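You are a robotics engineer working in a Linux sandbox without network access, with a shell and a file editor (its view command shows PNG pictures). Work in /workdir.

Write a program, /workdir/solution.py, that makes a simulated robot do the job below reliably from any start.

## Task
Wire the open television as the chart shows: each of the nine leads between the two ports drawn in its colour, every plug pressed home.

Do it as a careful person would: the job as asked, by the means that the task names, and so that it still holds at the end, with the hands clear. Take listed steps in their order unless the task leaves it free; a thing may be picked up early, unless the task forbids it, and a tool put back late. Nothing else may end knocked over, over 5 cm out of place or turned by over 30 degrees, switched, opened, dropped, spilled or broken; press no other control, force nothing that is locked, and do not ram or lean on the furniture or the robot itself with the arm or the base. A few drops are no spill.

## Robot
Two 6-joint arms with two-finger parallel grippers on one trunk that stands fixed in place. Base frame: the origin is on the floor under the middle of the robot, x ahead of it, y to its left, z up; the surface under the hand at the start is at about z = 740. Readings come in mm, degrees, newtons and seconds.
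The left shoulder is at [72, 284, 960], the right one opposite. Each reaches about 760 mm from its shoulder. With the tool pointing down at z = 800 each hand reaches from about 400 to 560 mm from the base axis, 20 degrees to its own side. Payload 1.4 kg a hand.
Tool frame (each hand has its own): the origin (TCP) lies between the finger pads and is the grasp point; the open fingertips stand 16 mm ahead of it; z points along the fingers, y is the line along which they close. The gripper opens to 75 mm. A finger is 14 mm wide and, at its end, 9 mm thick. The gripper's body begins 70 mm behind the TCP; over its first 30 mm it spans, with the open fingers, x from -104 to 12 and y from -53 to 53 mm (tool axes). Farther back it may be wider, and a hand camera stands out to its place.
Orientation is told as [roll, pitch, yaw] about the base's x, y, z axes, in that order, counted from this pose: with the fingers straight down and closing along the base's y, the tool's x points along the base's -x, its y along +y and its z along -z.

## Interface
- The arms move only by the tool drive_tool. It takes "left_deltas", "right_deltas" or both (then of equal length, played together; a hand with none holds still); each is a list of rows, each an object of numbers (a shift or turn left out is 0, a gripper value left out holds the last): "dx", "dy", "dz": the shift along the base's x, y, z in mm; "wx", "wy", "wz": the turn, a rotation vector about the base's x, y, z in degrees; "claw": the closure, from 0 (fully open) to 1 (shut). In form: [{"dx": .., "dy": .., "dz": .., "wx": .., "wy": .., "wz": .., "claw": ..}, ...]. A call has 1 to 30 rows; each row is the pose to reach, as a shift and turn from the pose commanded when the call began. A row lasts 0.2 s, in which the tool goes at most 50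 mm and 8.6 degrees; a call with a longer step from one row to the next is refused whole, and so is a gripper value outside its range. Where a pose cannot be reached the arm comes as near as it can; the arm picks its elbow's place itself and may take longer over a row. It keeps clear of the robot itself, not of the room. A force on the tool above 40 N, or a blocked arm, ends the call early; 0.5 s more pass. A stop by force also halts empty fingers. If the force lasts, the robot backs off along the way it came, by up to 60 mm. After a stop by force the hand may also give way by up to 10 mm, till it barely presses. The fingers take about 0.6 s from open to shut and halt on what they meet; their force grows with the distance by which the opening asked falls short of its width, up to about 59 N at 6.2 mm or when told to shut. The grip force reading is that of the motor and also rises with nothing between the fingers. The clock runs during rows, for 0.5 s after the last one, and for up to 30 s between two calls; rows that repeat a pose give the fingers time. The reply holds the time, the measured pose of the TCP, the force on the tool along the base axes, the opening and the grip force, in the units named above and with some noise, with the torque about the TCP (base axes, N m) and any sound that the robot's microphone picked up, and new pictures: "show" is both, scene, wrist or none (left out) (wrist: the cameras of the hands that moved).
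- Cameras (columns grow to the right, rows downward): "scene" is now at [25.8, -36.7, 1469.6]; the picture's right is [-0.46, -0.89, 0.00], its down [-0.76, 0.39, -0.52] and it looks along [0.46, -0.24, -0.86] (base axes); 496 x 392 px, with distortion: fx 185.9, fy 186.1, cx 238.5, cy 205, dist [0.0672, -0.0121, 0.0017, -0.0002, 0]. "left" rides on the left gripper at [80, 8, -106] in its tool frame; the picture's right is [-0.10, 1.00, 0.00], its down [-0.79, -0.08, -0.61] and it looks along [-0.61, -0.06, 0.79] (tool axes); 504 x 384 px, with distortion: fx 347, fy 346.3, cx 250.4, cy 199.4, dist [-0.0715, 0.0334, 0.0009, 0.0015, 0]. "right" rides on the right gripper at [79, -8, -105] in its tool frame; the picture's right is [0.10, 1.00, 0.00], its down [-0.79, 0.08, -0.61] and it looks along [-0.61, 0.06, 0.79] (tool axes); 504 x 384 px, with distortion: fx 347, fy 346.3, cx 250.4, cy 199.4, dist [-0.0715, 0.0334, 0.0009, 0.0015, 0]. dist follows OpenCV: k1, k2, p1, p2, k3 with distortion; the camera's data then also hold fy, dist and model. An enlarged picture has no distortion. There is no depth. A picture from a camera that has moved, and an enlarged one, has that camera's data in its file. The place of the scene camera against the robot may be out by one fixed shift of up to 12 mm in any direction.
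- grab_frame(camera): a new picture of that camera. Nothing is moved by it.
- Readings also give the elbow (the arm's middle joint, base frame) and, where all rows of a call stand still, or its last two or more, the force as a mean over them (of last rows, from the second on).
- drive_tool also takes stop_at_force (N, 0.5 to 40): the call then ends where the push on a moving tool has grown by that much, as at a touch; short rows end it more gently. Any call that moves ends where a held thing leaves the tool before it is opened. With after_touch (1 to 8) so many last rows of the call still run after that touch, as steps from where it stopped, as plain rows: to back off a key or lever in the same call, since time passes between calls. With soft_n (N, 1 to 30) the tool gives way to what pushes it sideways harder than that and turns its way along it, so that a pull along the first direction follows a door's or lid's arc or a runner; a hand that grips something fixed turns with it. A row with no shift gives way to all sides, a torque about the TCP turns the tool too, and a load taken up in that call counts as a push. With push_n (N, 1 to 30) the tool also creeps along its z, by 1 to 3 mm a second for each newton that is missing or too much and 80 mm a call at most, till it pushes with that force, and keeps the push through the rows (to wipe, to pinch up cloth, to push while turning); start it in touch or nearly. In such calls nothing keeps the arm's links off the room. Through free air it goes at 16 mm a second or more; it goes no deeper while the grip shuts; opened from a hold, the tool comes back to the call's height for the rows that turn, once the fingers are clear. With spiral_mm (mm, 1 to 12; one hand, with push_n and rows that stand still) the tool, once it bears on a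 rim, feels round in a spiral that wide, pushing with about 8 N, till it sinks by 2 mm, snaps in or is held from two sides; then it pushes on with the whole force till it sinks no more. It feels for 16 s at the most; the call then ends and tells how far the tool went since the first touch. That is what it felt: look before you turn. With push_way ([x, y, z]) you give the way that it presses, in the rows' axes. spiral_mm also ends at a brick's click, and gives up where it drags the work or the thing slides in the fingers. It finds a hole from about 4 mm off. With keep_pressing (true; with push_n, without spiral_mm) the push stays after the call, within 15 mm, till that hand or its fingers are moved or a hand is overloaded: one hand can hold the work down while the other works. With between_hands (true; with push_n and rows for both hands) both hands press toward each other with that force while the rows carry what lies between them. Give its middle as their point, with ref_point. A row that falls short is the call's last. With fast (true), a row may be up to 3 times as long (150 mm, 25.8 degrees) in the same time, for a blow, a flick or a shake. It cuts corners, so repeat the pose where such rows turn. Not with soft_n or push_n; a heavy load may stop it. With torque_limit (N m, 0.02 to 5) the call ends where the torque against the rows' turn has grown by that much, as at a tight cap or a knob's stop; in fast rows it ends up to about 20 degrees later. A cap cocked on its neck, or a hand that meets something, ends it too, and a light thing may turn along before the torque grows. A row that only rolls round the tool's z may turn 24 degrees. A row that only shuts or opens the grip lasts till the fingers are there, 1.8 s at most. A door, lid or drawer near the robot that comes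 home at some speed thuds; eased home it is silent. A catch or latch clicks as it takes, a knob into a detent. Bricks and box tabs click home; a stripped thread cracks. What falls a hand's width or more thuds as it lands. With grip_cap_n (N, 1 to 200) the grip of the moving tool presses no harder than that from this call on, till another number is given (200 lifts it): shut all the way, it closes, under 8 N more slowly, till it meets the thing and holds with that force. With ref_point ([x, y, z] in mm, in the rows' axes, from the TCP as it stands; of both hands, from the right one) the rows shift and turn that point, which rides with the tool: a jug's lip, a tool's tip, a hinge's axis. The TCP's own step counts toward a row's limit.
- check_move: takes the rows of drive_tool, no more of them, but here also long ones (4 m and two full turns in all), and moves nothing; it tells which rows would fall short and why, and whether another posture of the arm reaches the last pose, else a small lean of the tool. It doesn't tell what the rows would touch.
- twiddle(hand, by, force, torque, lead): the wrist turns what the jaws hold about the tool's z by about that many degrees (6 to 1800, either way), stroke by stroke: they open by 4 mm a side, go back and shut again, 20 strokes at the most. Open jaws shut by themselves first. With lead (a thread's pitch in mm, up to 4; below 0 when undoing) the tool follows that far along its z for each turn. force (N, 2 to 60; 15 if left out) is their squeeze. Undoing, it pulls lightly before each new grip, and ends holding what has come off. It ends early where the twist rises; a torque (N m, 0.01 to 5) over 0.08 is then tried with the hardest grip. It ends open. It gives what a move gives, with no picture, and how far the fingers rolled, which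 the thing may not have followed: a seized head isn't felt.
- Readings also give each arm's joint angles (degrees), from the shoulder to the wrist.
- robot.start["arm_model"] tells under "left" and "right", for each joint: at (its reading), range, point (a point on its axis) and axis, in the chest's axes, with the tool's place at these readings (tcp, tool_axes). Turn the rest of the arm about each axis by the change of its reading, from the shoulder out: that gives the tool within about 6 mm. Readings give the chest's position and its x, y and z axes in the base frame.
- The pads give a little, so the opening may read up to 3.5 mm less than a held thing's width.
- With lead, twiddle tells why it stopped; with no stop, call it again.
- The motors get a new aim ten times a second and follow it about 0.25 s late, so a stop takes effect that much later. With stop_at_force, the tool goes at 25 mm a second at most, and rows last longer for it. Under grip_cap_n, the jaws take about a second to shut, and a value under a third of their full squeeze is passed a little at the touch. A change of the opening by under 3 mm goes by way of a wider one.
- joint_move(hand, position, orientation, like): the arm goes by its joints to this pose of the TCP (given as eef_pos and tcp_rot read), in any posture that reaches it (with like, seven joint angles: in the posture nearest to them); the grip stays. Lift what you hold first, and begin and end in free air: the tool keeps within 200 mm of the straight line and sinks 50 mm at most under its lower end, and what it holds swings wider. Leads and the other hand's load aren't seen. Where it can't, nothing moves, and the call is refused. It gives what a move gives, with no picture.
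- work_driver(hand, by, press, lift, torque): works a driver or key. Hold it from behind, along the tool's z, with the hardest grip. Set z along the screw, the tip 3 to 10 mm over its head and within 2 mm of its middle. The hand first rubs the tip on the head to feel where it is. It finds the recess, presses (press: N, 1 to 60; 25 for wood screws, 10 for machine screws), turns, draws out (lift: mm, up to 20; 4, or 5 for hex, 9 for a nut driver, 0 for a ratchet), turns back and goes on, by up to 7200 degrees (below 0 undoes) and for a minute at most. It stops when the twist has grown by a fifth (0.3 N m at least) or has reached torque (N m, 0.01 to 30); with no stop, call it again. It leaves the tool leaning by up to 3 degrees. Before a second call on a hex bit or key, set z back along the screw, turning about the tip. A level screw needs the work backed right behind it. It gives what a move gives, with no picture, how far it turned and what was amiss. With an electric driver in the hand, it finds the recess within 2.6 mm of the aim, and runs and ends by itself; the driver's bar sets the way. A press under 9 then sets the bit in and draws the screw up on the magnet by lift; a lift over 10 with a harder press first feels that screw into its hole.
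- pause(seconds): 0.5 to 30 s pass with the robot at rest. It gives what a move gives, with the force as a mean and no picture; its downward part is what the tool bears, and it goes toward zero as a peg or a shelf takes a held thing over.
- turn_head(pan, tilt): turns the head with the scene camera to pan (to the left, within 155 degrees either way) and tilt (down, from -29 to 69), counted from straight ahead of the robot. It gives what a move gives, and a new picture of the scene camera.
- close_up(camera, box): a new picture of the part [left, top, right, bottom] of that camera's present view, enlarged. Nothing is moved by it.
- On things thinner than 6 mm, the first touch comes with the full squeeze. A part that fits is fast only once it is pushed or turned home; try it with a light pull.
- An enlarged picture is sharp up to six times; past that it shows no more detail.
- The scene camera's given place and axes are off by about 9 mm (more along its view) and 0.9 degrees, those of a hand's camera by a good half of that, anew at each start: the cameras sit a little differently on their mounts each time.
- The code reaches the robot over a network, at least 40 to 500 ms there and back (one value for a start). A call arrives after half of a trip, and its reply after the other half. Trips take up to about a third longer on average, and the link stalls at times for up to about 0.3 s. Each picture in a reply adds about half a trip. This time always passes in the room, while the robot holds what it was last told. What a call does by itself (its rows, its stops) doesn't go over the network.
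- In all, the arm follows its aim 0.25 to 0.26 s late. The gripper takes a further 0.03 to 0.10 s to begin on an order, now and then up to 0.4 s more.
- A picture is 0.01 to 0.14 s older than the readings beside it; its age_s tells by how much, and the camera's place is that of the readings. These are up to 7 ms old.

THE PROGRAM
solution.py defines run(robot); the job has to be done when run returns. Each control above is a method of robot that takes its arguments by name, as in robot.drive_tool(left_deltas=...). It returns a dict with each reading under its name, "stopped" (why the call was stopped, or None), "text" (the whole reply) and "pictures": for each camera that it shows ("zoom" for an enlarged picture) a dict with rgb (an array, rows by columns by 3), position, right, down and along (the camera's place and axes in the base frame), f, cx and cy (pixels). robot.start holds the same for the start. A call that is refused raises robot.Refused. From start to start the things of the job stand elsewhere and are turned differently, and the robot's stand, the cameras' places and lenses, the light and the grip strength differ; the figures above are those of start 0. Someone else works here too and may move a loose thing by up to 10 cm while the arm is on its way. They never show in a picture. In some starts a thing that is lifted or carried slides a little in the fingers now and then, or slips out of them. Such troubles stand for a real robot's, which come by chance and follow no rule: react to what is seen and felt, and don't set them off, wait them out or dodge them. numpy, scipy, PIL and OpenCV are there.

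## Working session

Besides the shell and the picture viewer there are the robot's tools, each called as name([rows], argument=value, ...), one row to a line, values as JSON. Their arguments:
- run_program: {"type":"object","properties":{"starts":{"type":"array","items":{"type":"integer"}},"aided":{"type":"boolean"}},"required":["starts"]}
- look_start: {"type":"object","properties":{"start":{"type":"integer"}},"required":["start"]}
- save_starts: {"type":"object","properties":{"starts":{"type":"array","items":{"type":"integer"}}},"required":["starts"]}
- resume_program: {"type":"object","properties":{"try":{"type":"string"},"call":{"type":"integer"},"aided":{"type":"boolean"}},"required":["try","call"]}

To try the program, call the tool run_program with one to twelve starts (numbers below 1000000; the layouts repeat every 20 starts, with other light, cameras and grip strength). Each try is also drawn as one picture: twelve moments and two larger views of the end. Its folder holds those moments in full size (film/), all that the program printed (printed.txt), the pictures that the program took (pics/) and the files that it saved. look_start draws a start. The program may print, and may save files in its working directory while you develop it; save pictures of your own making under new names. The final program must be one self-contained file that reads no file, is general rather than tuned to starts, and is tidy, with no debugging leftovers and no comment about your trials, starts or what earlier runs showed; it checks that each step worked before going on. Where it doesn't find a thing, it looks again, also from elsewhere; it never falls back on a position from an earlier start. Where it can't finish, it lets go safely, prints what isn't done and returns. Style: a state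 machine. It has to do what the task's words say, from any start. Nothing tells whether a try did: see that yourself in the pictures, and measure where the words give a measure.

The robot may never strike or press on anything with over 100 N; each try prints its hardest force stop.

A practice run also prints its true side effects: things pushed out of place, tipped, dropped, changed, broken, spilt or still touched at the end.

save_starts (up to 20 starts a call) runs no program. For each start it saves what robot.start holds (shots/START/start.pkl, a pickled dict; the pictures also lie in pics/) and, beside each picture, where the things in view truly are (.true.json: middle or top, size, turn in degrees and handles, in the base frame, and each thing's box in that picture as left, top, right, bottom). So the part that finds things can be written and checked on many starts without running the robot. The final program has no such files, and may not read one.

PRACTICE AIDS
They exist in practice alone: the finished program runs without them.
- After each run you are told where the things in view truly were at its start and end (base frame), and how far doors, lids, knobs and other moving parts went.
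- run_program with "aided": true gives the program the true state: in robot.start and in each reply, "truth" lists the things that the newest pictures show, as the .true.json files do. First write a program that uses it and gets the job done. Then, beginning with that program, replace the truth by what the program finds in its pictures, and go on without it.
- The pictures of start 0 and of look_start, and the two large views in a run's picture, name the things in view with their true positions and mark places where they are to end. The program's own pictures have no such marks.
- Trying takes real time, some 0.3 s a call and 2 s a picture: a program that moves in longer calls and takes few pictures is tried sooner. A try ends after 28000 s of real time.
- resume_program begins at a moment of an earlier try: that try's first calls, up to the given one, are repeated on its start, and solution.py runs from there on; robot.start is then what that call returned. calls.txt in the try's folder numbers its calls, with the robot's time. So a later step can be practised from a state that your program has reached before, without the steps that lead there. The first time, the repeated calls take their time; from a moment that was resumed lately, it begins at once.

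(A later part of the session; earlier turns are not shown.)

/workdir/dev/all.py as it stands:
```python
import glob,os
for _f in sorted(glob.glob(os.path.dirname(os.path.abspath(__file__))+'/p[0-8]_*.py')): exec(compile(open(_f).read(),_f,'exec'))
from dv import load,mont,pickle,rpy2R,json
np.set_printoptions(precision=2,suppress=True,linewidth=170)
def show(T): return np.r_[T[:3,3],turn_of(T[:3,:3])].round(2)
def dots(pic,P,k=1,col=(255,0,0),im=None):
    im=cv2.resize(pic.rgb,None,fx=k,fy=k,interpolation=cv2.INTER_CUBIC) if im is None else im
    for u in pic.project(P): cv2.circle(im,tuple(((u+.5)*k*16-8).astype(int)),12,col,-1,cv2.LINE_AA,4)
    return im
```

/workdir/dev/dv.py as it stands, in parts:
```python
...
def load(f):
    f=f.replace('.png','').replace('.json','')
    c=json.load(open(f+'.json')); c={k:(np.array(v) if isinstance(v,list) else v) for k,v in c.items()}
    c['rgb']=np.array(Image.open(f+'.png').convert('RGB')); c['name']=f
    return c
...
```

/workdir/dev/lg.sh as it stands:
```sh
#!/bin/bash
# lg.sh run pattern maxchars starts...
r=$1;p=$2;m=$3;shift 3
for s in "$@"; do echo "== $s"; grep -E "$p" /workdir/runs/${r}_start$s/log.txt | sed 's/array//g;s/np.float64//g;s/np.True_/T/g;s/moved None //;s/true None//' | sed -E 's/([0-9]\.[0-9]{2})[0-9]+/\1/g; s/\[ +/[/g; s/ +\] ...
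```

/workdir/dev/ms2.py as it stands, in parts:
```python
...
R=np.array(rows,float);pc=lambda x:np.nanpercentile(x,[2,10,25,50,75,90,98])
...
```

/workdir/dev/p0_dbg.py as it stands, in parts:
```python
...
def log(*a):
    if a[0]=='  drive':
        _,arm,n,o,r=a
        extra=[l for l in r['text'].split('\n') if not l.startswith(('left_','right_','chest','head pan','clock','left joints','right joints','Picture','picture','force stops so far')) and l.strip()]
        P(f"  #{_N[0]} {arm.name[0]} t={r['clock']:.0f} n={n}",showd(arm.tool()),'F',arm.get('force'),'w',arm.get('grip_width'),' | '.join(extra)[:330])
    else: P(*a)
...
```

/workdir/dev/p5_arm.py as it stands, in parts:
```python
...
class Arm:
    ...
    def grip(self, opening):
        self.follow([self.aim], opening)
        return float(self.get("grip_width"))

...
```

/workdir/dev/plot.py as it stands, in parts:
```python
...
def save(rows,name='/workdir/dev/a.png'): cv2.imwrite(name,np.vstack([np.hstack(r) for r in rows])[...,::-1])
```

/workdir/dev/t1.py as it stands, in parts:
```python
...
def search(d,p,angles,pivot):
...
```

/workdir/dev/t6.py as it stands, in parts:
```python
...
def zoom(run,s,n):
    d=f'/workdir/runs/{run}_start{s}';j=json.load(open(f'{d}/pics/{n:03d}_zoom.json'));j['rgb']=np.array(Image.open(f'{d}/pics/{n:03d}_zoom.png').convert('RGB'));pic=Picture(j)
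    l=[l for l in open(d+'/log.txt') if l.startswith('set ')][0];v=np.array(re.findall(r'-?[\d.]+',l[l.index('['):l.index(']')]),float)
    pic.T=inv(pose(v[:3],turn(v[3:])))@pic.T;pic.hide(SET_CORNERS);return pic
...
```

View /workdir/dev/a.png

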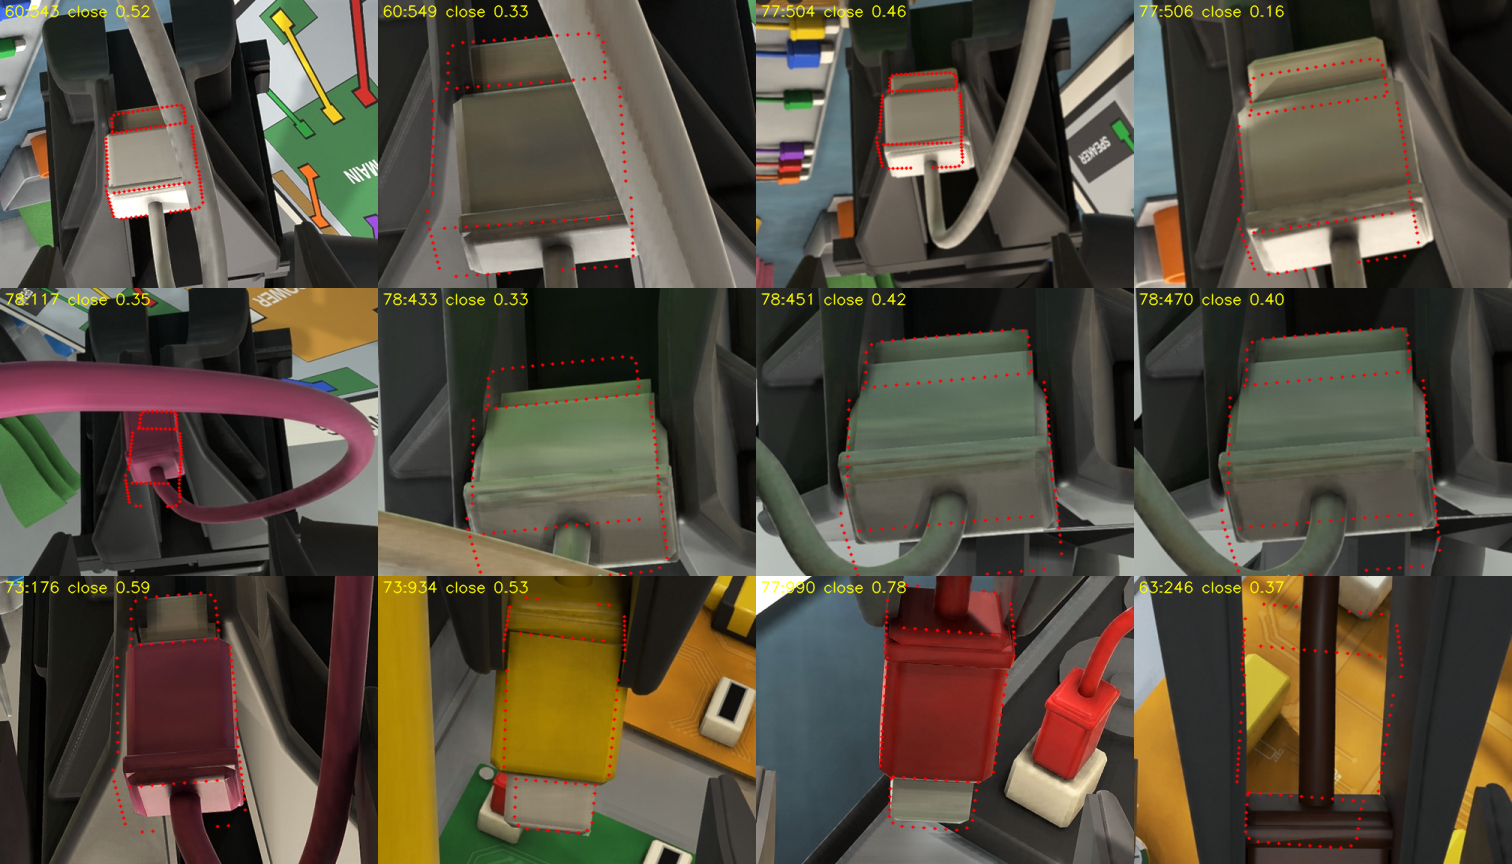

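```bash
cd /workdir/dev; cat > q3.py <<'E'
import glob,re,sys
for d in sorted(glob.glob(f'/workdir/runs/{sys.argv[1]}_start*')):
    s=d.split('start')[-1];st=None;o=[];first=False
    for l in open(d+'/log.txt'):
        if l.startswith('STATE'): st=l.split()[1:3];first=True
        b=l.strip()
        m=re.match(r'held (\d+) a (\S+) grip.*sh (\S+) tilt (\S+) true (\S+)',b)
        if m and first and st[0] in('stand','hand_over'):
            o.append(f"{'|'+st[1][:3] if st[0]=='stand' else str(m[1])+':'} {float(m[2]):.0f}"+(f"({m[3]},{float(m[4]):.0f}/{m[5]})" if st[0]=='hand_over' else ''));first=False
    print(s,' '.join(o))
E
python q3.py 052
```

```text
60 |pin -95 159: -93(0.77,78/None) |bro -88 421: -92(0.87,74/70) |whi -91 537: -97(0.52,75/69) 553: -88(0.87,28/29) |blu -89 648: -90(0.85,71/70) |red -88 769: -90(0.93,72/None) |pur -94 865: -88(0.92,63/None) |yel -89 997: -93(0.91,73/69)
63 |pin -93 102: -88(0.79,55/None) |bro -88 196: -95(0.92,77/74) 271: -94(0.36,48/46) |whi -85 390: -88(0.61,72/73) |blu -87 488: -90(0.83,72/71) |red -89 583: -89(0.88,71/None) |pur -113 680: -127(0.95,83/None) |blu -83 |blu -87 |blu -92 |blu -94 |blu -93 |blu -93 |yel -94
64 |pin -99 107: -99(0.83,70/None) |bro -95 217: -93(0.78,68/66) |whi -94 329: -97(0.59,73/66)
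65 |pin -93 |pin -93 165: -92(0.82,49/None) |bro -93 261: -90(0.83,67/63) |whi -103 375: -87(0.79,53/56) |blu -87 |blu -87 489: -88(0.78,71/71) |red -88 611: -89(0.9,71/None) |pur -92 732: -90(0.89,68/None) |yel -90
67 |pin -95 122: -89(0.93,74/None) |bro -92 258: -94(0.87,71/67) |whi -89 |whi -87 415: -101(0.49,83/68) 479: -86(0.82,20/22) |blu -87 587: -89(0.78,72/71) |red -93 686: -86(0.95,64/None) |pur -88 782: -92(0.87,74/72) |yel -84 897: -91(0.78,76/75) |ora -86
68 
69 |pin -95 119: -88(0.93,63/None) |bro -89 |bro -90 |bro -93 |bro -93 278: -94(0.51,71/69) |whi -92 416: -93(0.67,71/69) |blu -90 526: -90(0.91,70/71) |red -88 625: -78(0.81,50/None) |pur -87 738: -91(0.84,73/1) |yel -89 841: -93(0.82,73/70) |ora -89
71 |pin -94 106: -92(0.87,68/None) |bro -93 246: -116(0.46,94/64) 315: -78(0.78,15/15) |whi -92 414: -94(0.7,71/66) |blu -88 519: -87(0.89,69/70) |red -88 619: -89(0.88,71/None) |pur -93 768: -90(0.86,66/65) |yel -92 867: -96(0.9,73/67)
73 |pin -98 163: -90(0.89,82/None) 181: -91(0.85,38/None) |bro -93 292: -88(0.91,65/70) |blu -92 440: -92(0.84,69/70) |red -90 538: -93(0.87,73/None) |pur -89 659: -91(0.84,71/None) |yel -88 756: -93(0.84,74/70) |ora -88 855: -87(0.98,69/None)
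77 |pin -94 166: -92(0.89,67/None) |bro -87 301: -93(0.85,76/73) 390: -90(0.56,35/34) |whi -94 498: -95(0.78,70/65) 510: -91(0.81,21/21) 632: -90(0.8,36/36) 646: -88(0.88,24/26) |blu -89 744: -89(0.91,69/70) |red -89 850: -94(0.89,74/None) 1018: -90(0.86,23/None)
78 |pin -94 110: -94(0.58,69/None) 121: -85(0.88,50/53) |bro -93 266: -92(0.94,68/71) |whi -95 366: -102(0.42,76/63) 425: -117(0.68,46/66) 437: -121(0.75,59/73) 456: -121(0.83,56/70) 475: -122(0.8,56/70) 490: -122(0.82,55/69) |blu -93 605: -93(0.84,69/65) |red -86 709: -93(0.87,77/None) |pur -93 824: -85(0.9,61/None) |yel -85 923: -92(0.78,77/73)
79 |pin -96 133: -97(0.9,70/None) |bro -89 260: -92(0.87,73/70) |whi -99 368: -90(0.58,60/62) |blu -88 467: -89(0.85,70/70) |red -87 |red -87 |red -87 |red -87 |red -87 |red -88 |pur -95 830: -94(0.87,69/None) |yel -93 950: -94(0.9,70/65)
```

```bash
cd /workdir/dev; f(){ awk -v a=$2 -v b=$3 '/^  #/{n=substr($1,2)+0} n>=a&&n<=b' /workdir/runs/052_start$1/log.txt | sed -E 's/([0-9]\.[0-9]{2})[0-9]+/\1/g; s/\[ +/[/g; s/ +\]/]/g' | tr -s ' ' | cut -c1-${4:-150}; }; f 73 926 936; echo; f 77 984 992; echo; f 71 283 292 260; echo; f 63 692 704 240
```

```text
 #926 r t=1929 n=13 [121.5 -102.8 244.8 46.5 51.9 -60.9] F [-0.6 0.8 -0.3] w 32.6 
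 #927 r t=1932 n=11 [121.5 -99.7 244. 46.6 52.3 -61.5] F [0.2 0.6 0.9] w 32.6 
 close 928 [100.5 -34.7 210.9] tilt 24.49 hd -60.49 moved [15.1 -5.7 1.1 0.3 0.1 0.1] sh 0.69 true 11
 #929 r t=1935 n=13 [107.5 -63.5 224. 46.4 52.5 -61.4] F [1. 0.5 -0.1] w 32.6 
 close 930 [100.3 -34.9 211.8] tilt 24.33 hd -62.31 moved [-0.5 -0.2 -0.8 0.8 -0. 0.3] sh 0.6 true 22
 #931 r t=1938 n=11 [104.8 -52.1 219.6 46.6 52.7 -62.3] F [0. 0. -0.2] w 32.6 
 close 932 [101.6 -35.3 211.5] tilt 25.15 hd -55.79 moved [-0.6 1.2 0.7 -2.8 -0.1 -1.3] sh 0.62 true 22
 #933 r t=1942 n=12 [104.6 -44.5 216.1 46.5 51.8 -59.1] F [0. -0.7 -0.8] w 32.6 
 close 934 [101.5 -35.8 210.7] tilt 25.15 hd -54.81 moved [-0. -0.3 0.9 -0.4 0.1 -0.3] sh 0.53 true 22
 #935 r t=1943 n=1 [104.7 -44.6 216.1 46.5 51.8 -59.1] F [-0.6 0. -0.4] w 0.0 
SETBACK give the fingers missed its tongue
STATE recover yellow 1943.2
STATE give yellow 1943.2

 #984 r t=1851 n=11 [25.8 54.9 81.2 43.3 66.4 -45.9] F [0.2 -0.2 2.8] w 32.8 
 close 985 [7.7 81.5 71.4] tilt 14.96 hd -39.0 moved [-0.6 -1.3 -0.8 0. -0. -0.2] sh 0.81 true None
 #986 r t=1854 n=11 [16.2 66.4 76. 42.9 66. -45.5] F [-0.1 0.8 0.5] w 32.8 
 close 987 [7.4 81.3 71.4] tilt 15.07 hd -39.18 moved [-0. -0.4 -0.1 0. -0.1 0.2] sh 0.77 true None
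 #988 r t=1857 n=12 [12.8 71.9 71.3 42.4 65.7 -46.1] F [-0.9 -0.8 0.7] w 32.8 
 #989 r t=1860 n=11 [13.2 72.2 72.2 42.3 65.4 -46.7] F [1. 0.3 0.3] w 32.5 
 close 990 [6.5 81.2 71.5] tilt 15.06 hd -38.71 moved [0.4 -0.8 -0.2 -0.1 0. -0.1] sh 0.78 true None
 #991 r t=1861 n=1 [16.8 73.9 73.5 44.1 64.1 -44.8] F [1.3 3.4 1.] w 12.3 
SETBACK give the fingers missed its tongue
STATE recover red 1860.9

 #283 l t=629 n=5 [14.2 293.7 69.1 3.5 -34.1 -1.9] F [0.4 0.6 1.3] w 12.8 
 held 284 a 42.9 grip [0.1 0. 11.5] moved [-0.7 -0.7 -0.] sh 0.55 tilt 9.35 true 17
meeting [-60. -25. 0. 0. 125. 80. 7.]
 #285 l t=634 n=20 [4.8 205.5 64.9 -26.2 -52.9 -55.8] F [-0.6 0.1 0.8] w 12.8 
 #286 r t=641 n=29 [109. 95.4 126.4 34.2 58.2 -53.1] F [-3.8 -0.8 1.] w 59.5 
sight right 20 [-1.3 0.6 0.6 0.2 0. -0.3] 0.86
 #288 r t=646 n=17 [65.2 140.1 75.7 48. 62.9 -44.4] F [3.7 0. 4.] w 35.3 
 #289 r t=649 n=12 [63.8 142.8 75.6 46.8 64.4 -45.1] F [8.3 -2.6 10.9] w 35.2 
 close 290 [13.3 192.3 33.2] tilt 14.2 hd -41.3 moved [-0. -0.9 8. -1.8 0. -0.8] sh 0.75 true 9
 #291 r t=651 n=13 [56.4 152.9 80.8 47.9 68.1 -43.1] F [-0.4 0.7 1.6] w 35.6 stops so far: 1, the hardest at 40 N | stopped in row 4 (right hand): the force on the tool passed its limit at 40 N (the readings are from after the stop); the commanded pose is now 
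SETBACK give a move was stopped (stopped in row 4 (right hand): the force on the tool passed its limit at 40 N (the readings are from after the stop); the commanded pose is now the measured one)
STATE recover brown 650.6

 #692 l t=1461 n=11 [161.6 -74. 97.1 -61. -62.6 -71.1] F [-2.8 6.4 6.6] w 35.6 
 close 693 [157.8 -113.6 81.1] tilt 56.43 hd -89.24 moved [-0.1 -0.5 0.6 0.2 0.2 -0.] sh 0.72 true None
 #694 l t=1465 n=13 [151.4 -98.3 97.2 -63.2 -64. -76.] F [-0.5 -0.4 1.7] w 35.6 heard: pop
 #695 l t=1468 n=13 [156.8 -90.5 100.1 -62.1 -63.6 -73.9] F [-0.3 -1.5 3.5] w 35.6 
 close 696 [161.4 -112.3 81.8] tilt 56.33 hd -88.96 moved [0.2 3.6 -1.4 -0.2 0.1 -0.1] sh 0.69 true None
 #697 l t=1469 n=1 [159.2 -89.6 101. -61.8 -64.1 -73.5] F [-0.4 -0.4 3.5] w 12.4 
 held 698 a 22.31 grip [8.3 0.1 8.9] moved [-0.2 0.1 1.1] sh 0.53 tilt 59.11 true None
 held 698 a 26.97 grip [8.4 0. 8.1] moved [1.8 0.1 -0.7] sh 0.67 tilt 54.47 true None
SETBACK hand_over pop
STATE recover purple 1469.3
STATE resume purple 1469.3
 #700 l t=1472 n=1 [159. -89.6 100.6 -61.7 -64.1 -73.8] F [-1.2 -1.3 2.7] w 29.3 
 #701 l t=1474 n=8 [156.4 -58.2 185.3 -61.3 -61.1 -71.9] F [0.3 -0.2 -1.1] w 29.3 
 #702 l t=1480 n=25 [-174.8 536.8 217.7 1. -0. 0.1] F [0.6 -0.9 -1.8] w 29.3 
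 #703 r t=1482 n=11 [172.9 -126.7 250. 53.2 55.6 -76.7] F [0.3 0.2 0.3] w 0.0 heard: thud | stopped in row 11 (right hand): the held thing left the tool; the commanded pose is now the measured one
SETBACK resume a move was stopped (stopped in row 11 (right hand): the held thing left the tool; the commanded pose is now the measured one)
STATE recover purple 1482.3
STATE choose purple 1482.3
```

```bash
cd /workdir/dev; grep -n "heard: pop" /workdir/runs/052_start*/log.txt | cut -c14-170; W=150 ./lg.sh 052 "found white|lying.*sh 0\.[0-4]" 900 73; ls /workdir/runs/052_start73/k03[45]*; python kv.py 052 79:533 79:537 79:539 79:557 79:561 79:720 79:740 65:442 67:331 63:770 73:346 73:358
```

```text
/052_start63/log.txt:969:  #694 l t=1465 n=13 [151.4 -98.3  97.2 -63.2 -64.  -76. ] F [-0.5 -0.4  1.7] w 35.6 heard: pop
/052_start63/log.txt:1003:  #720 r t=1519 n=1 [154.4   8.3  19.4   0.3  -1.9 159.6] F [-1.8 -3.3  2.2] w 35.8 heard: pop
/052_start63/log.txt:1027:  #739 l t=1558 n=11 [211.4 129.8  56.6   0.1 -17.   -0.6] F [-0.1 -0.2 -1.4] w 16.6 heard: pop
/052_start73/log.txt:1202:  #835 l t=1758 n=20 [ 99.7 -40.5  60.    0.1  -8.2  -0.6] F [ 0.2 -1.4  0.7] w 12.7 heard: pop
/052_start73/log.txt:1203:  #835 r t=1758 n=20 [ 165.5 -210.    64.4   11.3   15.9  -70.3] F [-0.2 -1.1 -0.8] w 9.7 heard: pop
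/052_start73/log.txt:1314:  #920 l t=1911 n=11 [-6.1 79.6 62.8  3.1 -6.5 -4.4] F [-0.1  0.3 -1.4] w 9.8 heard: pop
/052_start79/log.txt:275:  #170 l t=396 n=2 [209.8 244.1  29.6   0.  -26.7  -0.1] F [ 0.   0.3 -2.4] w 9.6 heard: pop
== 73
found white 1.38 [([0.9, 16.8, -159.6, -39.5, 96.]), ([0. , 43. , -408.6, -39.5, -84.])];found white 1.32 [([0.9, 253.6, -128.2, -39.5, 98.]), ([0. , 288.5, -376.1, -39.5, -82.])];found white 1.29 [([0.8, 241.6, -129.7, -39.5, 98.]), ([0. , 276.5, -377.6, -39.5, -82.])];found white 1.28 [([0.9, 281.8, -450.9, -39.5, -83.]), ([0. , 251.3, -202.3, -39.5, 97.])];found white 1.31 [([0.9, 242.2, -129.6, -39.5, 96.]), ([0. , 268.3, -378.6, -39.5, -84.])];found white 1.39 [([0.8, 262.6, -291.2, -39.5, 10.]), ([1.1, 31.8, -339. , -39.5, -70.])];found white 1.24 [([0.9, 236.6, -123.7, -39.5, 100.]), ([0. , 280. , -370.3, -39.5, -80.])]; lying 343 [244.1 -126.2 -49.9] tilt 88.15 hd 97.31 sh 0.44 true 90; lying 346 [240.6 -125.5 -48.4] tilt 88.22 hd 101.06 sh 0.25 true 90;found white 1.22 [([0.9, 236.6, -123.7, -39.5, 100.]), ([0. , 280. , -370.3, -39.5, -80.])]; lying 358 [247.4 -134.7 -26.4] tilt

/workdir/runs/052_start73/k0343lying.pkl
/workdir/runs/052_start73/k0346lying.pkl
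/workdir/runs/052_start73/k0358lying.pkl
```

View /workdir/dev/a.png

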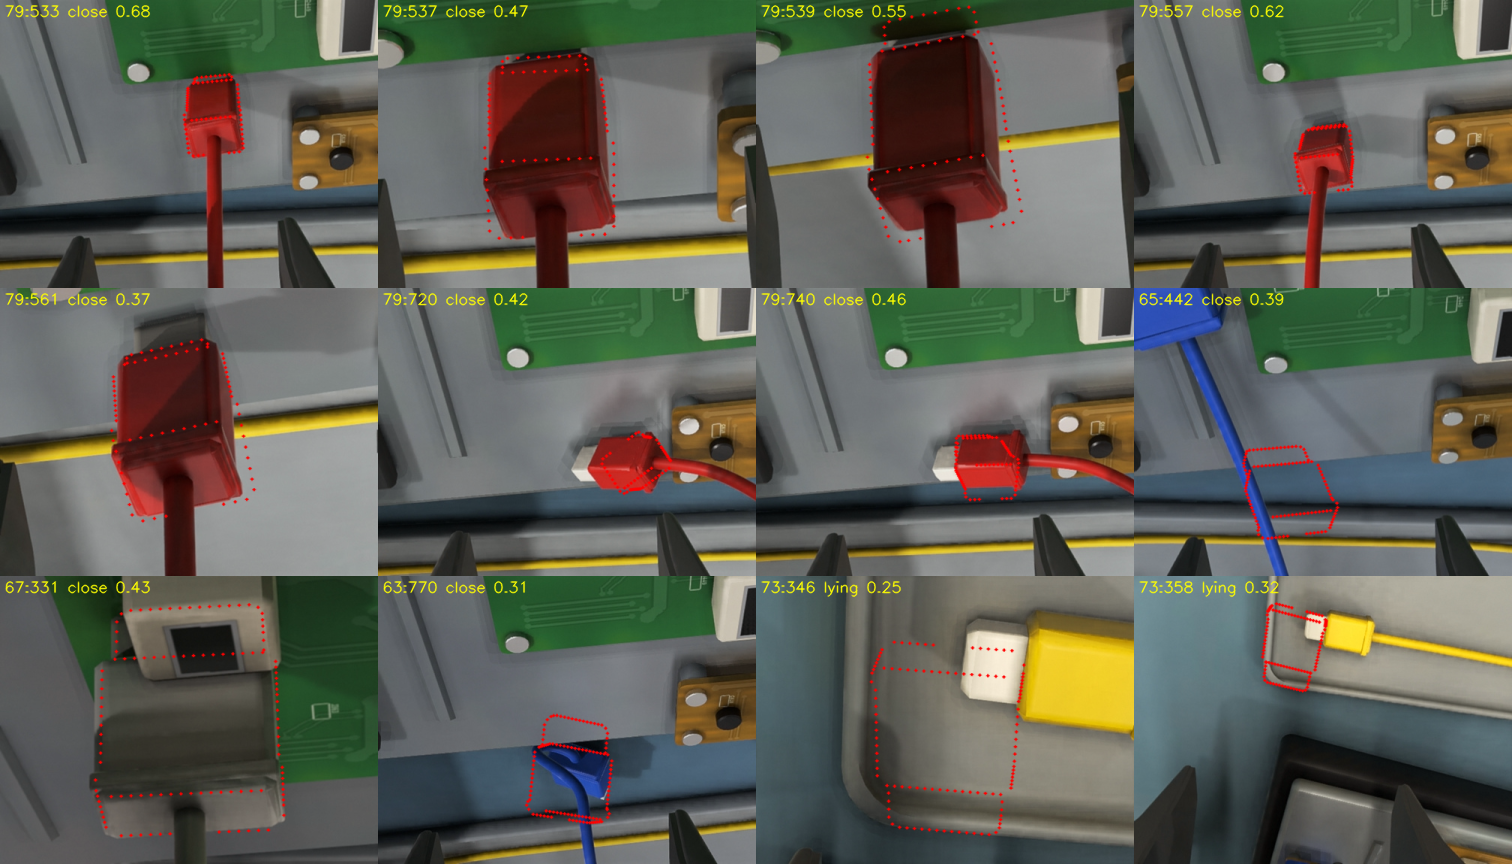

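```bash
cd /workdir/runs; python - <<'E'
from PIL import Image
import glob,re
out=[]
for s,ns in ((73,[-4,-3,-2]),(67,[-1]),(71,[-1]),(78,[-1])):
    ks=sorted(int(re.search(r's(\d+)',f.split('/')[-1])[1]) for f in glob.glob(f'052_start{s}/s0*.pkl'))
    for n in ns:
        k=ks[n if s==73 else -1]
        c=[f for f in glob.glob(f'052_start{s}/pics/*zoom.png') if abs(int(f.split('/')[-1].split('_')[0])-k)<=1]
        print(s,k,c);out+=sorted(c)[-1:]
W=Image.new('RGB',(1512,784))
for k,f in enumerate(out): W.paste(Image.open(f).convert('RGB').resize((504,392)),(k%3*504,k//3*392))
W.save('/workdir/dev/a.png')
E
ls 052_start73/pics | wc -l; ls 052_start73/pics | tail -4
```

```text
73 587 ['052_start73/pics/588_zoom.png', '052_start73/pics/586_zoom.png']
73 695 []
73 793 []
67 934 []
71 808 ['052_start71/pics/808_zoom.png']
78 861 ['052_start78/pics/862_zoom.png']
670
985_zoom.json
985_zoom.png
987_zoom.json
987_zoom.png
```

View /workdir/dev/a.png

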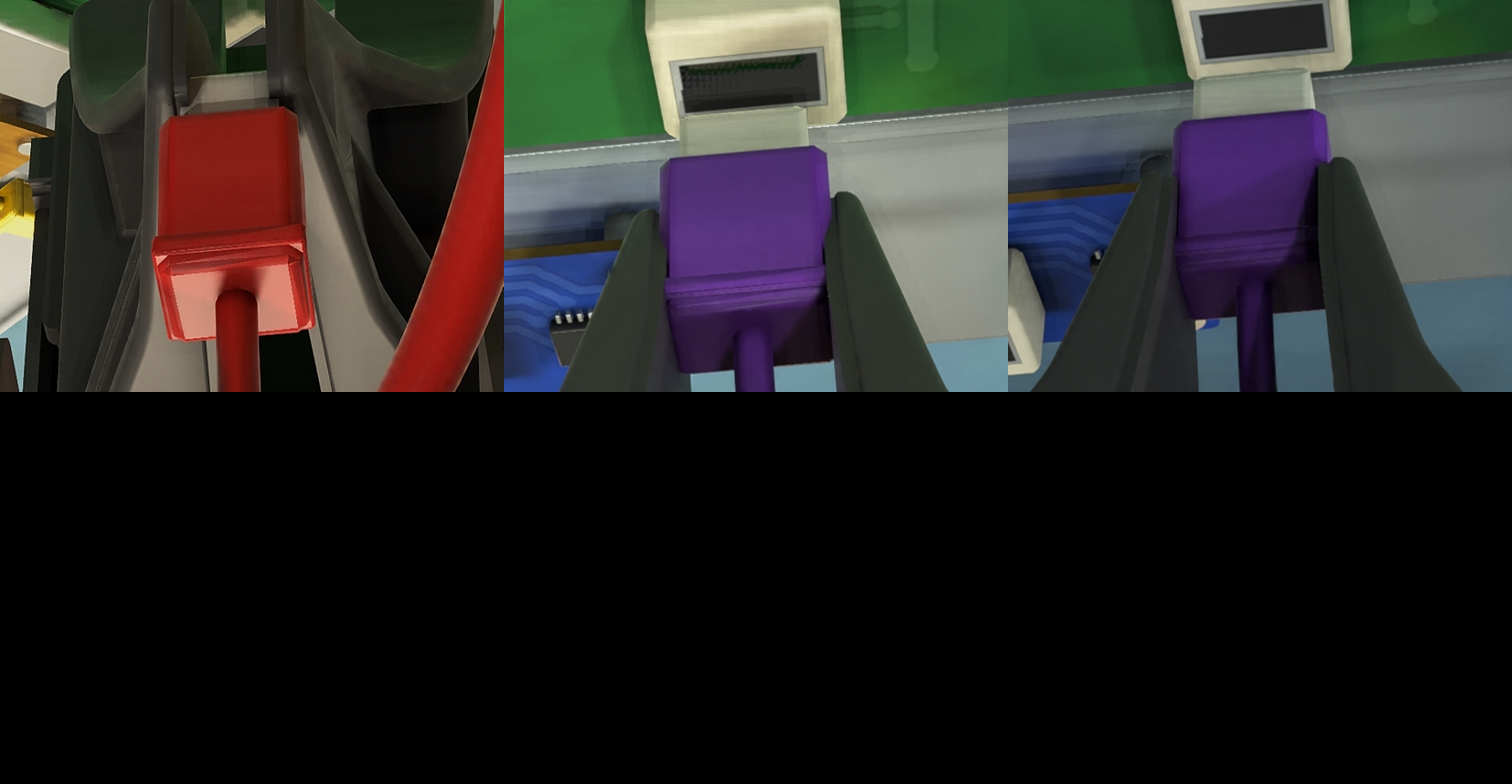

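```bash
cd /workdir/dev; cat > hv.py <<'E'
# hv.py RUN s:k ... head-camera zooms of the set (k-th, negative from the end) -> a.png
import sys,glob,json,numpy as np
from PIL import Image,ImageDraw
def heads(run,s):
    o=[]
    for f in sorted(glob.glob(f'/workdir/runs/{run}_start{s}/pics/*zoom.json'),key=lambda f:int(f.split('/')[-1].split('_')[0])):
        j=json.load(open(f))
        if j['position'][2]>1400: o.append((f[:-4]+'png',j))
    return o
if __name__=='__main__':
    out=[]
    for a in sys.argv[2:]:
        s,k=a.split(':');H=heads(sys.argv[1],s)
        H=[h for h in H if h[1]['along'][1]>-.12 and h[1]['f']>300]
        out.append((H[int(k)][0],a))
    n=len(out);c=3 if n>2 else n;w=1512//c;h=w*392//504
    W=Image.new('RGB',(1512,(n+c-1)//c*h))
    for k,(f,a) in enumerate(out):
        im=Image.open(f).convert('RGB').resize((w,h),Image.LANCZOS);ImageDraw.Draw(im).text((4,4),a+' '+f.split('/')[-1],fill='yellow');W.paste(im,(k%c*w,k//c*h))
    W.save('a.png')
E
python - <<'E'
from hv import *
for f,j in heads('052',73)[-16:]: print(f[-13:],np.round(j['along'],2),round(j['f']),round(j['cx']),round(j['cy']))
E
```

```text
/395_zoom.png [ 0.5   0.   -0.87] 550 295 100
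/400_zoom.png [ 0.5   0.   -0.87] 710 379 81
/402_zoom.png [ 0.5   0.   -0.87] 653 -27 26
/410_zoom.png [ 0.5   0.   -0.87] 550 295 100
/415_zoom.png [ 0.5   0.   -0.87] 710 379 81
/417_zoom.png [ 0.5   0.   -0.87] 653 -27 26
/520_zoom.png [ 0.5   0.   -0.87] 710 379 81
/522_zoom.png [ 0.5   0.   -0.87] 653 -27 26
/630_zoom.png [ 0.5   0.   -0.87] 710 379 81
/632_zoom.png [ 0.5   0.   -0.87] 653 -27 26
/740_zoom.png [ 0.5   0.   -0.87] 715 380 81
/742_zoom.png [ 0.5   0.   -0.87] 653 -26 26
/840_zoom.png [ 0.5   0.   -0.87] 715 380 81
/842_zoom.png [ 0.5   0.   -0.87] 653 -26 26
/953_zoom.png [ 0.5   0.   -0.87] 715 380 81
/985_zoom.png [ 0.5   0.   -0.87] 550 295 100
```

```bash
cd /workdir/dev; sed -i "s/H=\[h for h in H if h\[1\]\['along'\]\[1\]>-.12 and h\[1\]\['f'\]>300\]/H=[h for h in H if h[1]['cx']>150]/" hv.py; python hv.py 052 73:-3 73:-2 67:-1 71:-1 78:-1 69:-1
```

```text
(no output)
```

View /workdir/dev/a.png

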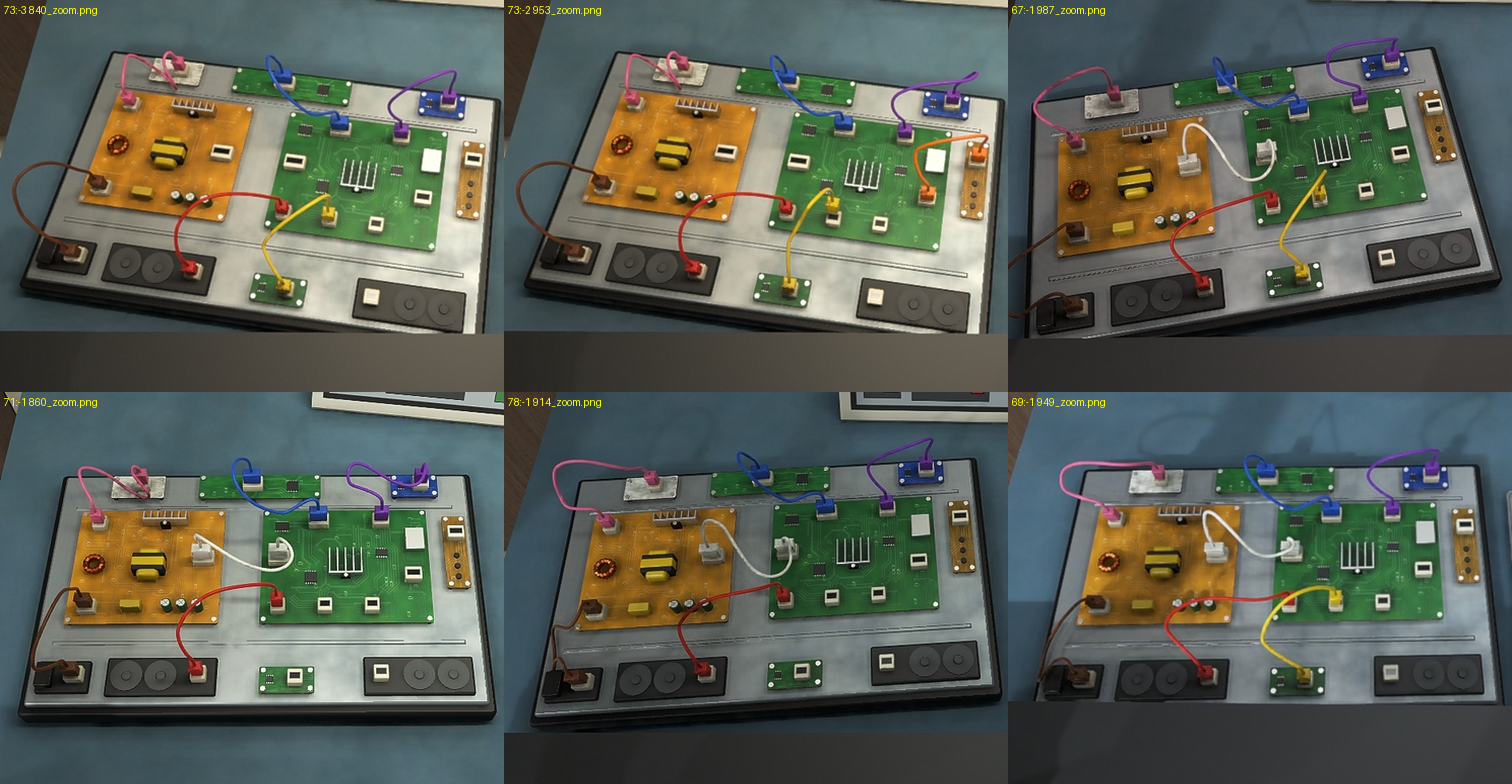

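```bash
cd /workdir/dev; cat >> ms2.py <<'E'
for name,sel in (('1st plug',(R[:,1]==0)&(R[:,2]==0)),('2nd plug',(R[:,1]==0)&(R[:,2]==1))):
    print(name,'miss touched',np.sort(R[sel&~ok,7]),'\n   ok',pc(R[sel&ok,7]))
E
python ms2.py 052; cat > q4.py <<'E'
import glob,re,sys
for d in sorted(glob.glob(f'/workdir/runs/{sys.argv[1]}_start*')):
    o=[[],[]];prev=st=None;k=0
    for l in open(d+'/log.txt'):
        b=l.strip()
        if b.startswith('STATE'): prev=st;st=b.split()[1];k=0;col=b.split()[2]
        if st=='insert' and b.startswith('press 3') and k==0: t=float(b.split()[2])
        if st=='insert' and b.startswith(('MISS','SEATED')) and k==0: o[prev!='carry'].append(f"{col[:2]}{t:.1f}{'*' if b[0]=='M' else ''}");k=1
    print(d[-2:],' '.join(o[0]),'||',' '.join(o[1]))
E
python q4.py 052
```

```text
ok n 128 touched [-3.3 -2.8 -2.4 -1.7 -1.1 -0.4  0.6] landz [-0.2  0.   0.4  0.7  1.2  1.7  3.1] landx [-1.5 -0.9 -0.5 -0.   0.4  0.8  1.4] sink14 [-9.8 -9.1 -8.4 -7.7 -7.  -6.5 -4.1] need22 2 their sink [-4.  -2.2]
miss sink14 [-10.3  -4.5  -2.9  -2.1  -1.6  -1.2  -0.8]
first try, first plug -20:0/5 -4:4/8 -3:9/10 -2.5:10/11 -2:14/16 -1.5:9/9 -1:1/1 -0.5:1/1 0:2/3 0.5:0/2 1:1/3
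first try, 2nd plug -20:1/5 -4:5/11 -3:5/14 -2.5:10/15 -2:6/7 -1.5:7/8 -1:0/0 -0.5:3/3 0:0/1 0.5:0/0 1:0/2
second try -20:0/4 -4:0/1 -3:0/0 -2.5:6/8 -2:1/1 -1.5:9/9 -1:9/9 -0.5:2/7 0:1/5 0.5:0/0 1:1/2
alpha -20:11/15 0:10/13 8:26/33 14:28/44 20:30/52 26:10/21
1st plug miss touched [-6.2 -5.8 -5.2 -4.5 -4.1 -3.9 -3.7 -3.5 -3.1 -2.7 -2.1 -1.8 -1.7  0.1  0.8  0.9  1.9  2.3] 
   ok [-3.2 -2.8 -2.5 -1.9 -1.5 -1.1  0.4]
2nd plug miss touched [-8.  -6.5 -5.7 -5.2 -3.9 -3.9 -3.6 -3.5 -3.4 -3.1 -3.  -3.  -2.9 -2.8 -2.8 -2.7 -2.7 -2.7 -2.5 -2.5 -2.4 -2.4 -2.2 -2.  -1.9 -1.2  0.3  1.4  2. ] 
   ok [-3.9 -3.1 -2.6 -2.1 -1.5 -1.2 -0.3]
60 pi-3.0 br-1.2 wh-1.6 bl-1.8 re-2.7* pu-1.9 ye-4.5* || pi-6.5* br-0.4 wh-1.3 bl-2.2* re-2.5 pu-3.2
63 pi-1.5 br-2.2 wh-2.7 bl-1.8 re-2.5 pu-2.6 || pi-2.8 br-2.8* br-3.0* wh-2.8 bl-2.2 re-2.5
64 pi-2.7 br-2.3 wh-3.7* || pi-2.8* br-1.9* wh-1.2*
65 pi-1.7* br-2.9 wh-3.5* bl-2.7 re-4.1* pu-1.8* || pi-1.2 br-1.7 wh-1.2 bl-2.5* re-1.7 pu-2.9
67 pi-2.3 br-0.4 wh-5.2* bl-1.8 re-1.6 pu-1.2 ye-2.0 || pi-3.9* br-3.1 wh-5.2* bl-2.6 re-2.5 pu-3.4* ye-2.1
68  || 
69 pi-6.2* br1.9* wh-2.1* bl-3.9* re-2.7 pu-5.8* ye-2.2 || pi-2.1 br-0.3 wh-1.2 bl-2.2 re-5.3 pu-2.1 ye-5.7*
71 pi-1.4 br-3.2 wh-1.7 bl-2.4 re-2.0 pu-3.1* ye-1.7 || pi-2.0* br-1.9 wh-1.4 bl-2.0 re-2.7* pu-2.0 ye0.3*
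73 pi-3.1 br-2.6 bl0.4 re-2.4 pu0.9* ye-1.1 or-1.8 || pi-3.0* br-3.5* bl-1.6 re-3.1* pu-2.3 ye-3.4 or-2.4*
77 pi-2.2 br0.4 wh-1.8 bl-2.6 re-3.3 || pi1.4* br-3.9* wh-8.0* wh-1.7 bl-2.5* re-2.9*
78 pi-1.6 br-2.8 wh-1.5 bl-1.4 re-2.1 pu-1.1 ye-2.4 || pi-3.6* br-0.3 wh2.0* bl-2.2 re-2.7* pu-3.1
79 pi2.3* br2.6 wh-0.9 bl-1.1 re0.1* pu-1.9 ye0.8* || pi-2.4* br-2.7* wh-1.5 bl-1.5 pu-3.1
```

```bash
cd /workdir/dev; cat t6.py; cat dv.py | head -30; grep -h "found white" /workdir/runs/052_start*/log.txt | sed 's/array//g' | tr -s ' ' | awk '{print $3}' | sort | tr '\n' ' '; python - <<'E'
from hv import *
H=[h for h in heads('052',73) if h[1]['cx']<150]
print([h[0][-12:] for h in H])
W=Image.new('RGB',(1500,590))
for k,h in enumerate((H[1],[h for h in H if '402' in h[0]][0])): W.paste(Image.open(h[0]).convert('RGB').resize((750,590),Image.LANCZOS),(k*750,0))
W.save('a.png')
E
```

```text
from pd import *
import time,re
def zoom(run,s,n):
    d=f'/workdir/runs/{run}_start{s}';j=json.load(open(f'{d}/pics/{n:03d}_zoom.json'));j['rgb']=np.array(Image.open(f'{d}/pics/{n:03d}_zoom.png').convert('RGB'));pic=Picture(j)
    l=[l for l in open(d+'/log.txt') if l.startswith('set ')][0];v=np.array(re.findall(r'-?[\d.]+',l[l.index('['):l.index(']')]),float)
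    pic.T=inv(pose(v[:3],turn(v[3:])))@pic.T;pic.hide(SET_CORNERS);return pic
if __name__=='__main__':
  W=dict(pink=11,brown=14,white=18,blue=18,red=11,purple=14,yellow=11,orange=14,green=11)
  for run,s,n in [('049',60,9),('049',62,9),('049',63,9),('049',64,9),('049',69,9),('050',74,9),('050',74,30)]:
    pic=zoom(run,s,n);t=time.time();m=map_bench(pic,*TRAY);t1=time.time()-t;o=[]
    for c in 'yellow blue brown green white pink purple red orange'.split():
        sc,ends=find_lead(pic,m,L_(c,W[c]));ends.sort(key=lambda e:-e[1][0,3]);f=ends[0][1]
        o.append(f"{sc:.1f}({ends[0][0]:.1f},{ends[1][0]:.1f}) {f[0,3]:.0f},{f[1,3]:.0f},{heading((f-ends[1][1])[:3,3]):.0f}")
    print(s,n,f'{t1:.1f}s {time.time()-t:.1f}s',' | '.join(o))
from lib import *
import json,glob
from PIL import Image
def load(f):
    f=f.replace('.png','').replace('.json','')
    c=json.load(open(f+'.json')); c={k:(np.array(v) if isinstance(v,list) else v) for k,v in c.items()}
    c['rgb']=np.array(Image.open(f+'.png').convert('RGB')); c['name']=f
    return c
def rays(c,uv):
    uv=np.asarray(uv,float).reshape(-1,2)
    xy=(uv-[c['cx'],c['cy']])/[c['f'],c.get('fy',c['f'])]
    if 'dist' in c: xy=cv2.undistortPointsIter(xy[:,None],np.eye(3),np.array(c['dist'],float),None,None,(3,30,1e-8))[:,0]
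    return xy[:,:1]*c['right']+xy[:,1:]*c['down']+c['along']
def onz(c,uv,z):
    d=rays(c,uv); return c['position']+d*((z-c['position'][2])/d[:,2:])
def mont(ims,cols,out='/workdir/dev/a.png'):
    w=max(i.shape[1] for i in ims);h=max(i.shape[0] for i in ims)
    W=np.zeros((h*((len(ims)+cols-1)//cols),w*cols,3),np.uint8)
    for k,i in enumerate(ims): W[h*(k//cols):h*(k//cols)+i.shape[0],w*(k%cols):w*(k%cols)+i.shape[1]]=i
    Image.fromarray(W).save(out)
1.22 1.23 1.24 1.26 1.28 1.29 1.31 1.32 1.32 1.38 1.38 1.39 1.42 1.5 1.53 1.56 1.58 1.6 1.63 1.63 1.63 1.63 1.64 1.66 1.66 1.68 1.68 1.7 1.7 1.71 1.71 1.72 1.73 1.74 1.74 1.74 1.74 1.76 1.77 1.8 1.82 1.84 1.85 1.86 1.88 1.88 1.88 1.89 1.9 1.91 1.93 1.93 1.93 1.94 1.95 1.95 1.99 1.99 2.05 2.05 2.13 ['007_zoom.png', '009_zoom.png', '030_zoom.png', '053_zoom.png', '076_zoom.png', '098_zoom.png', '120_zoom.png', '124_zoom.png', '265_zoom.png', '375_zoom.png', '390_zoom.png', '402_zoom.png', '417_zoom.png', '522_zoom.png', '632_zoom.png', '742_zoom.png', '842_zoom.png']
```

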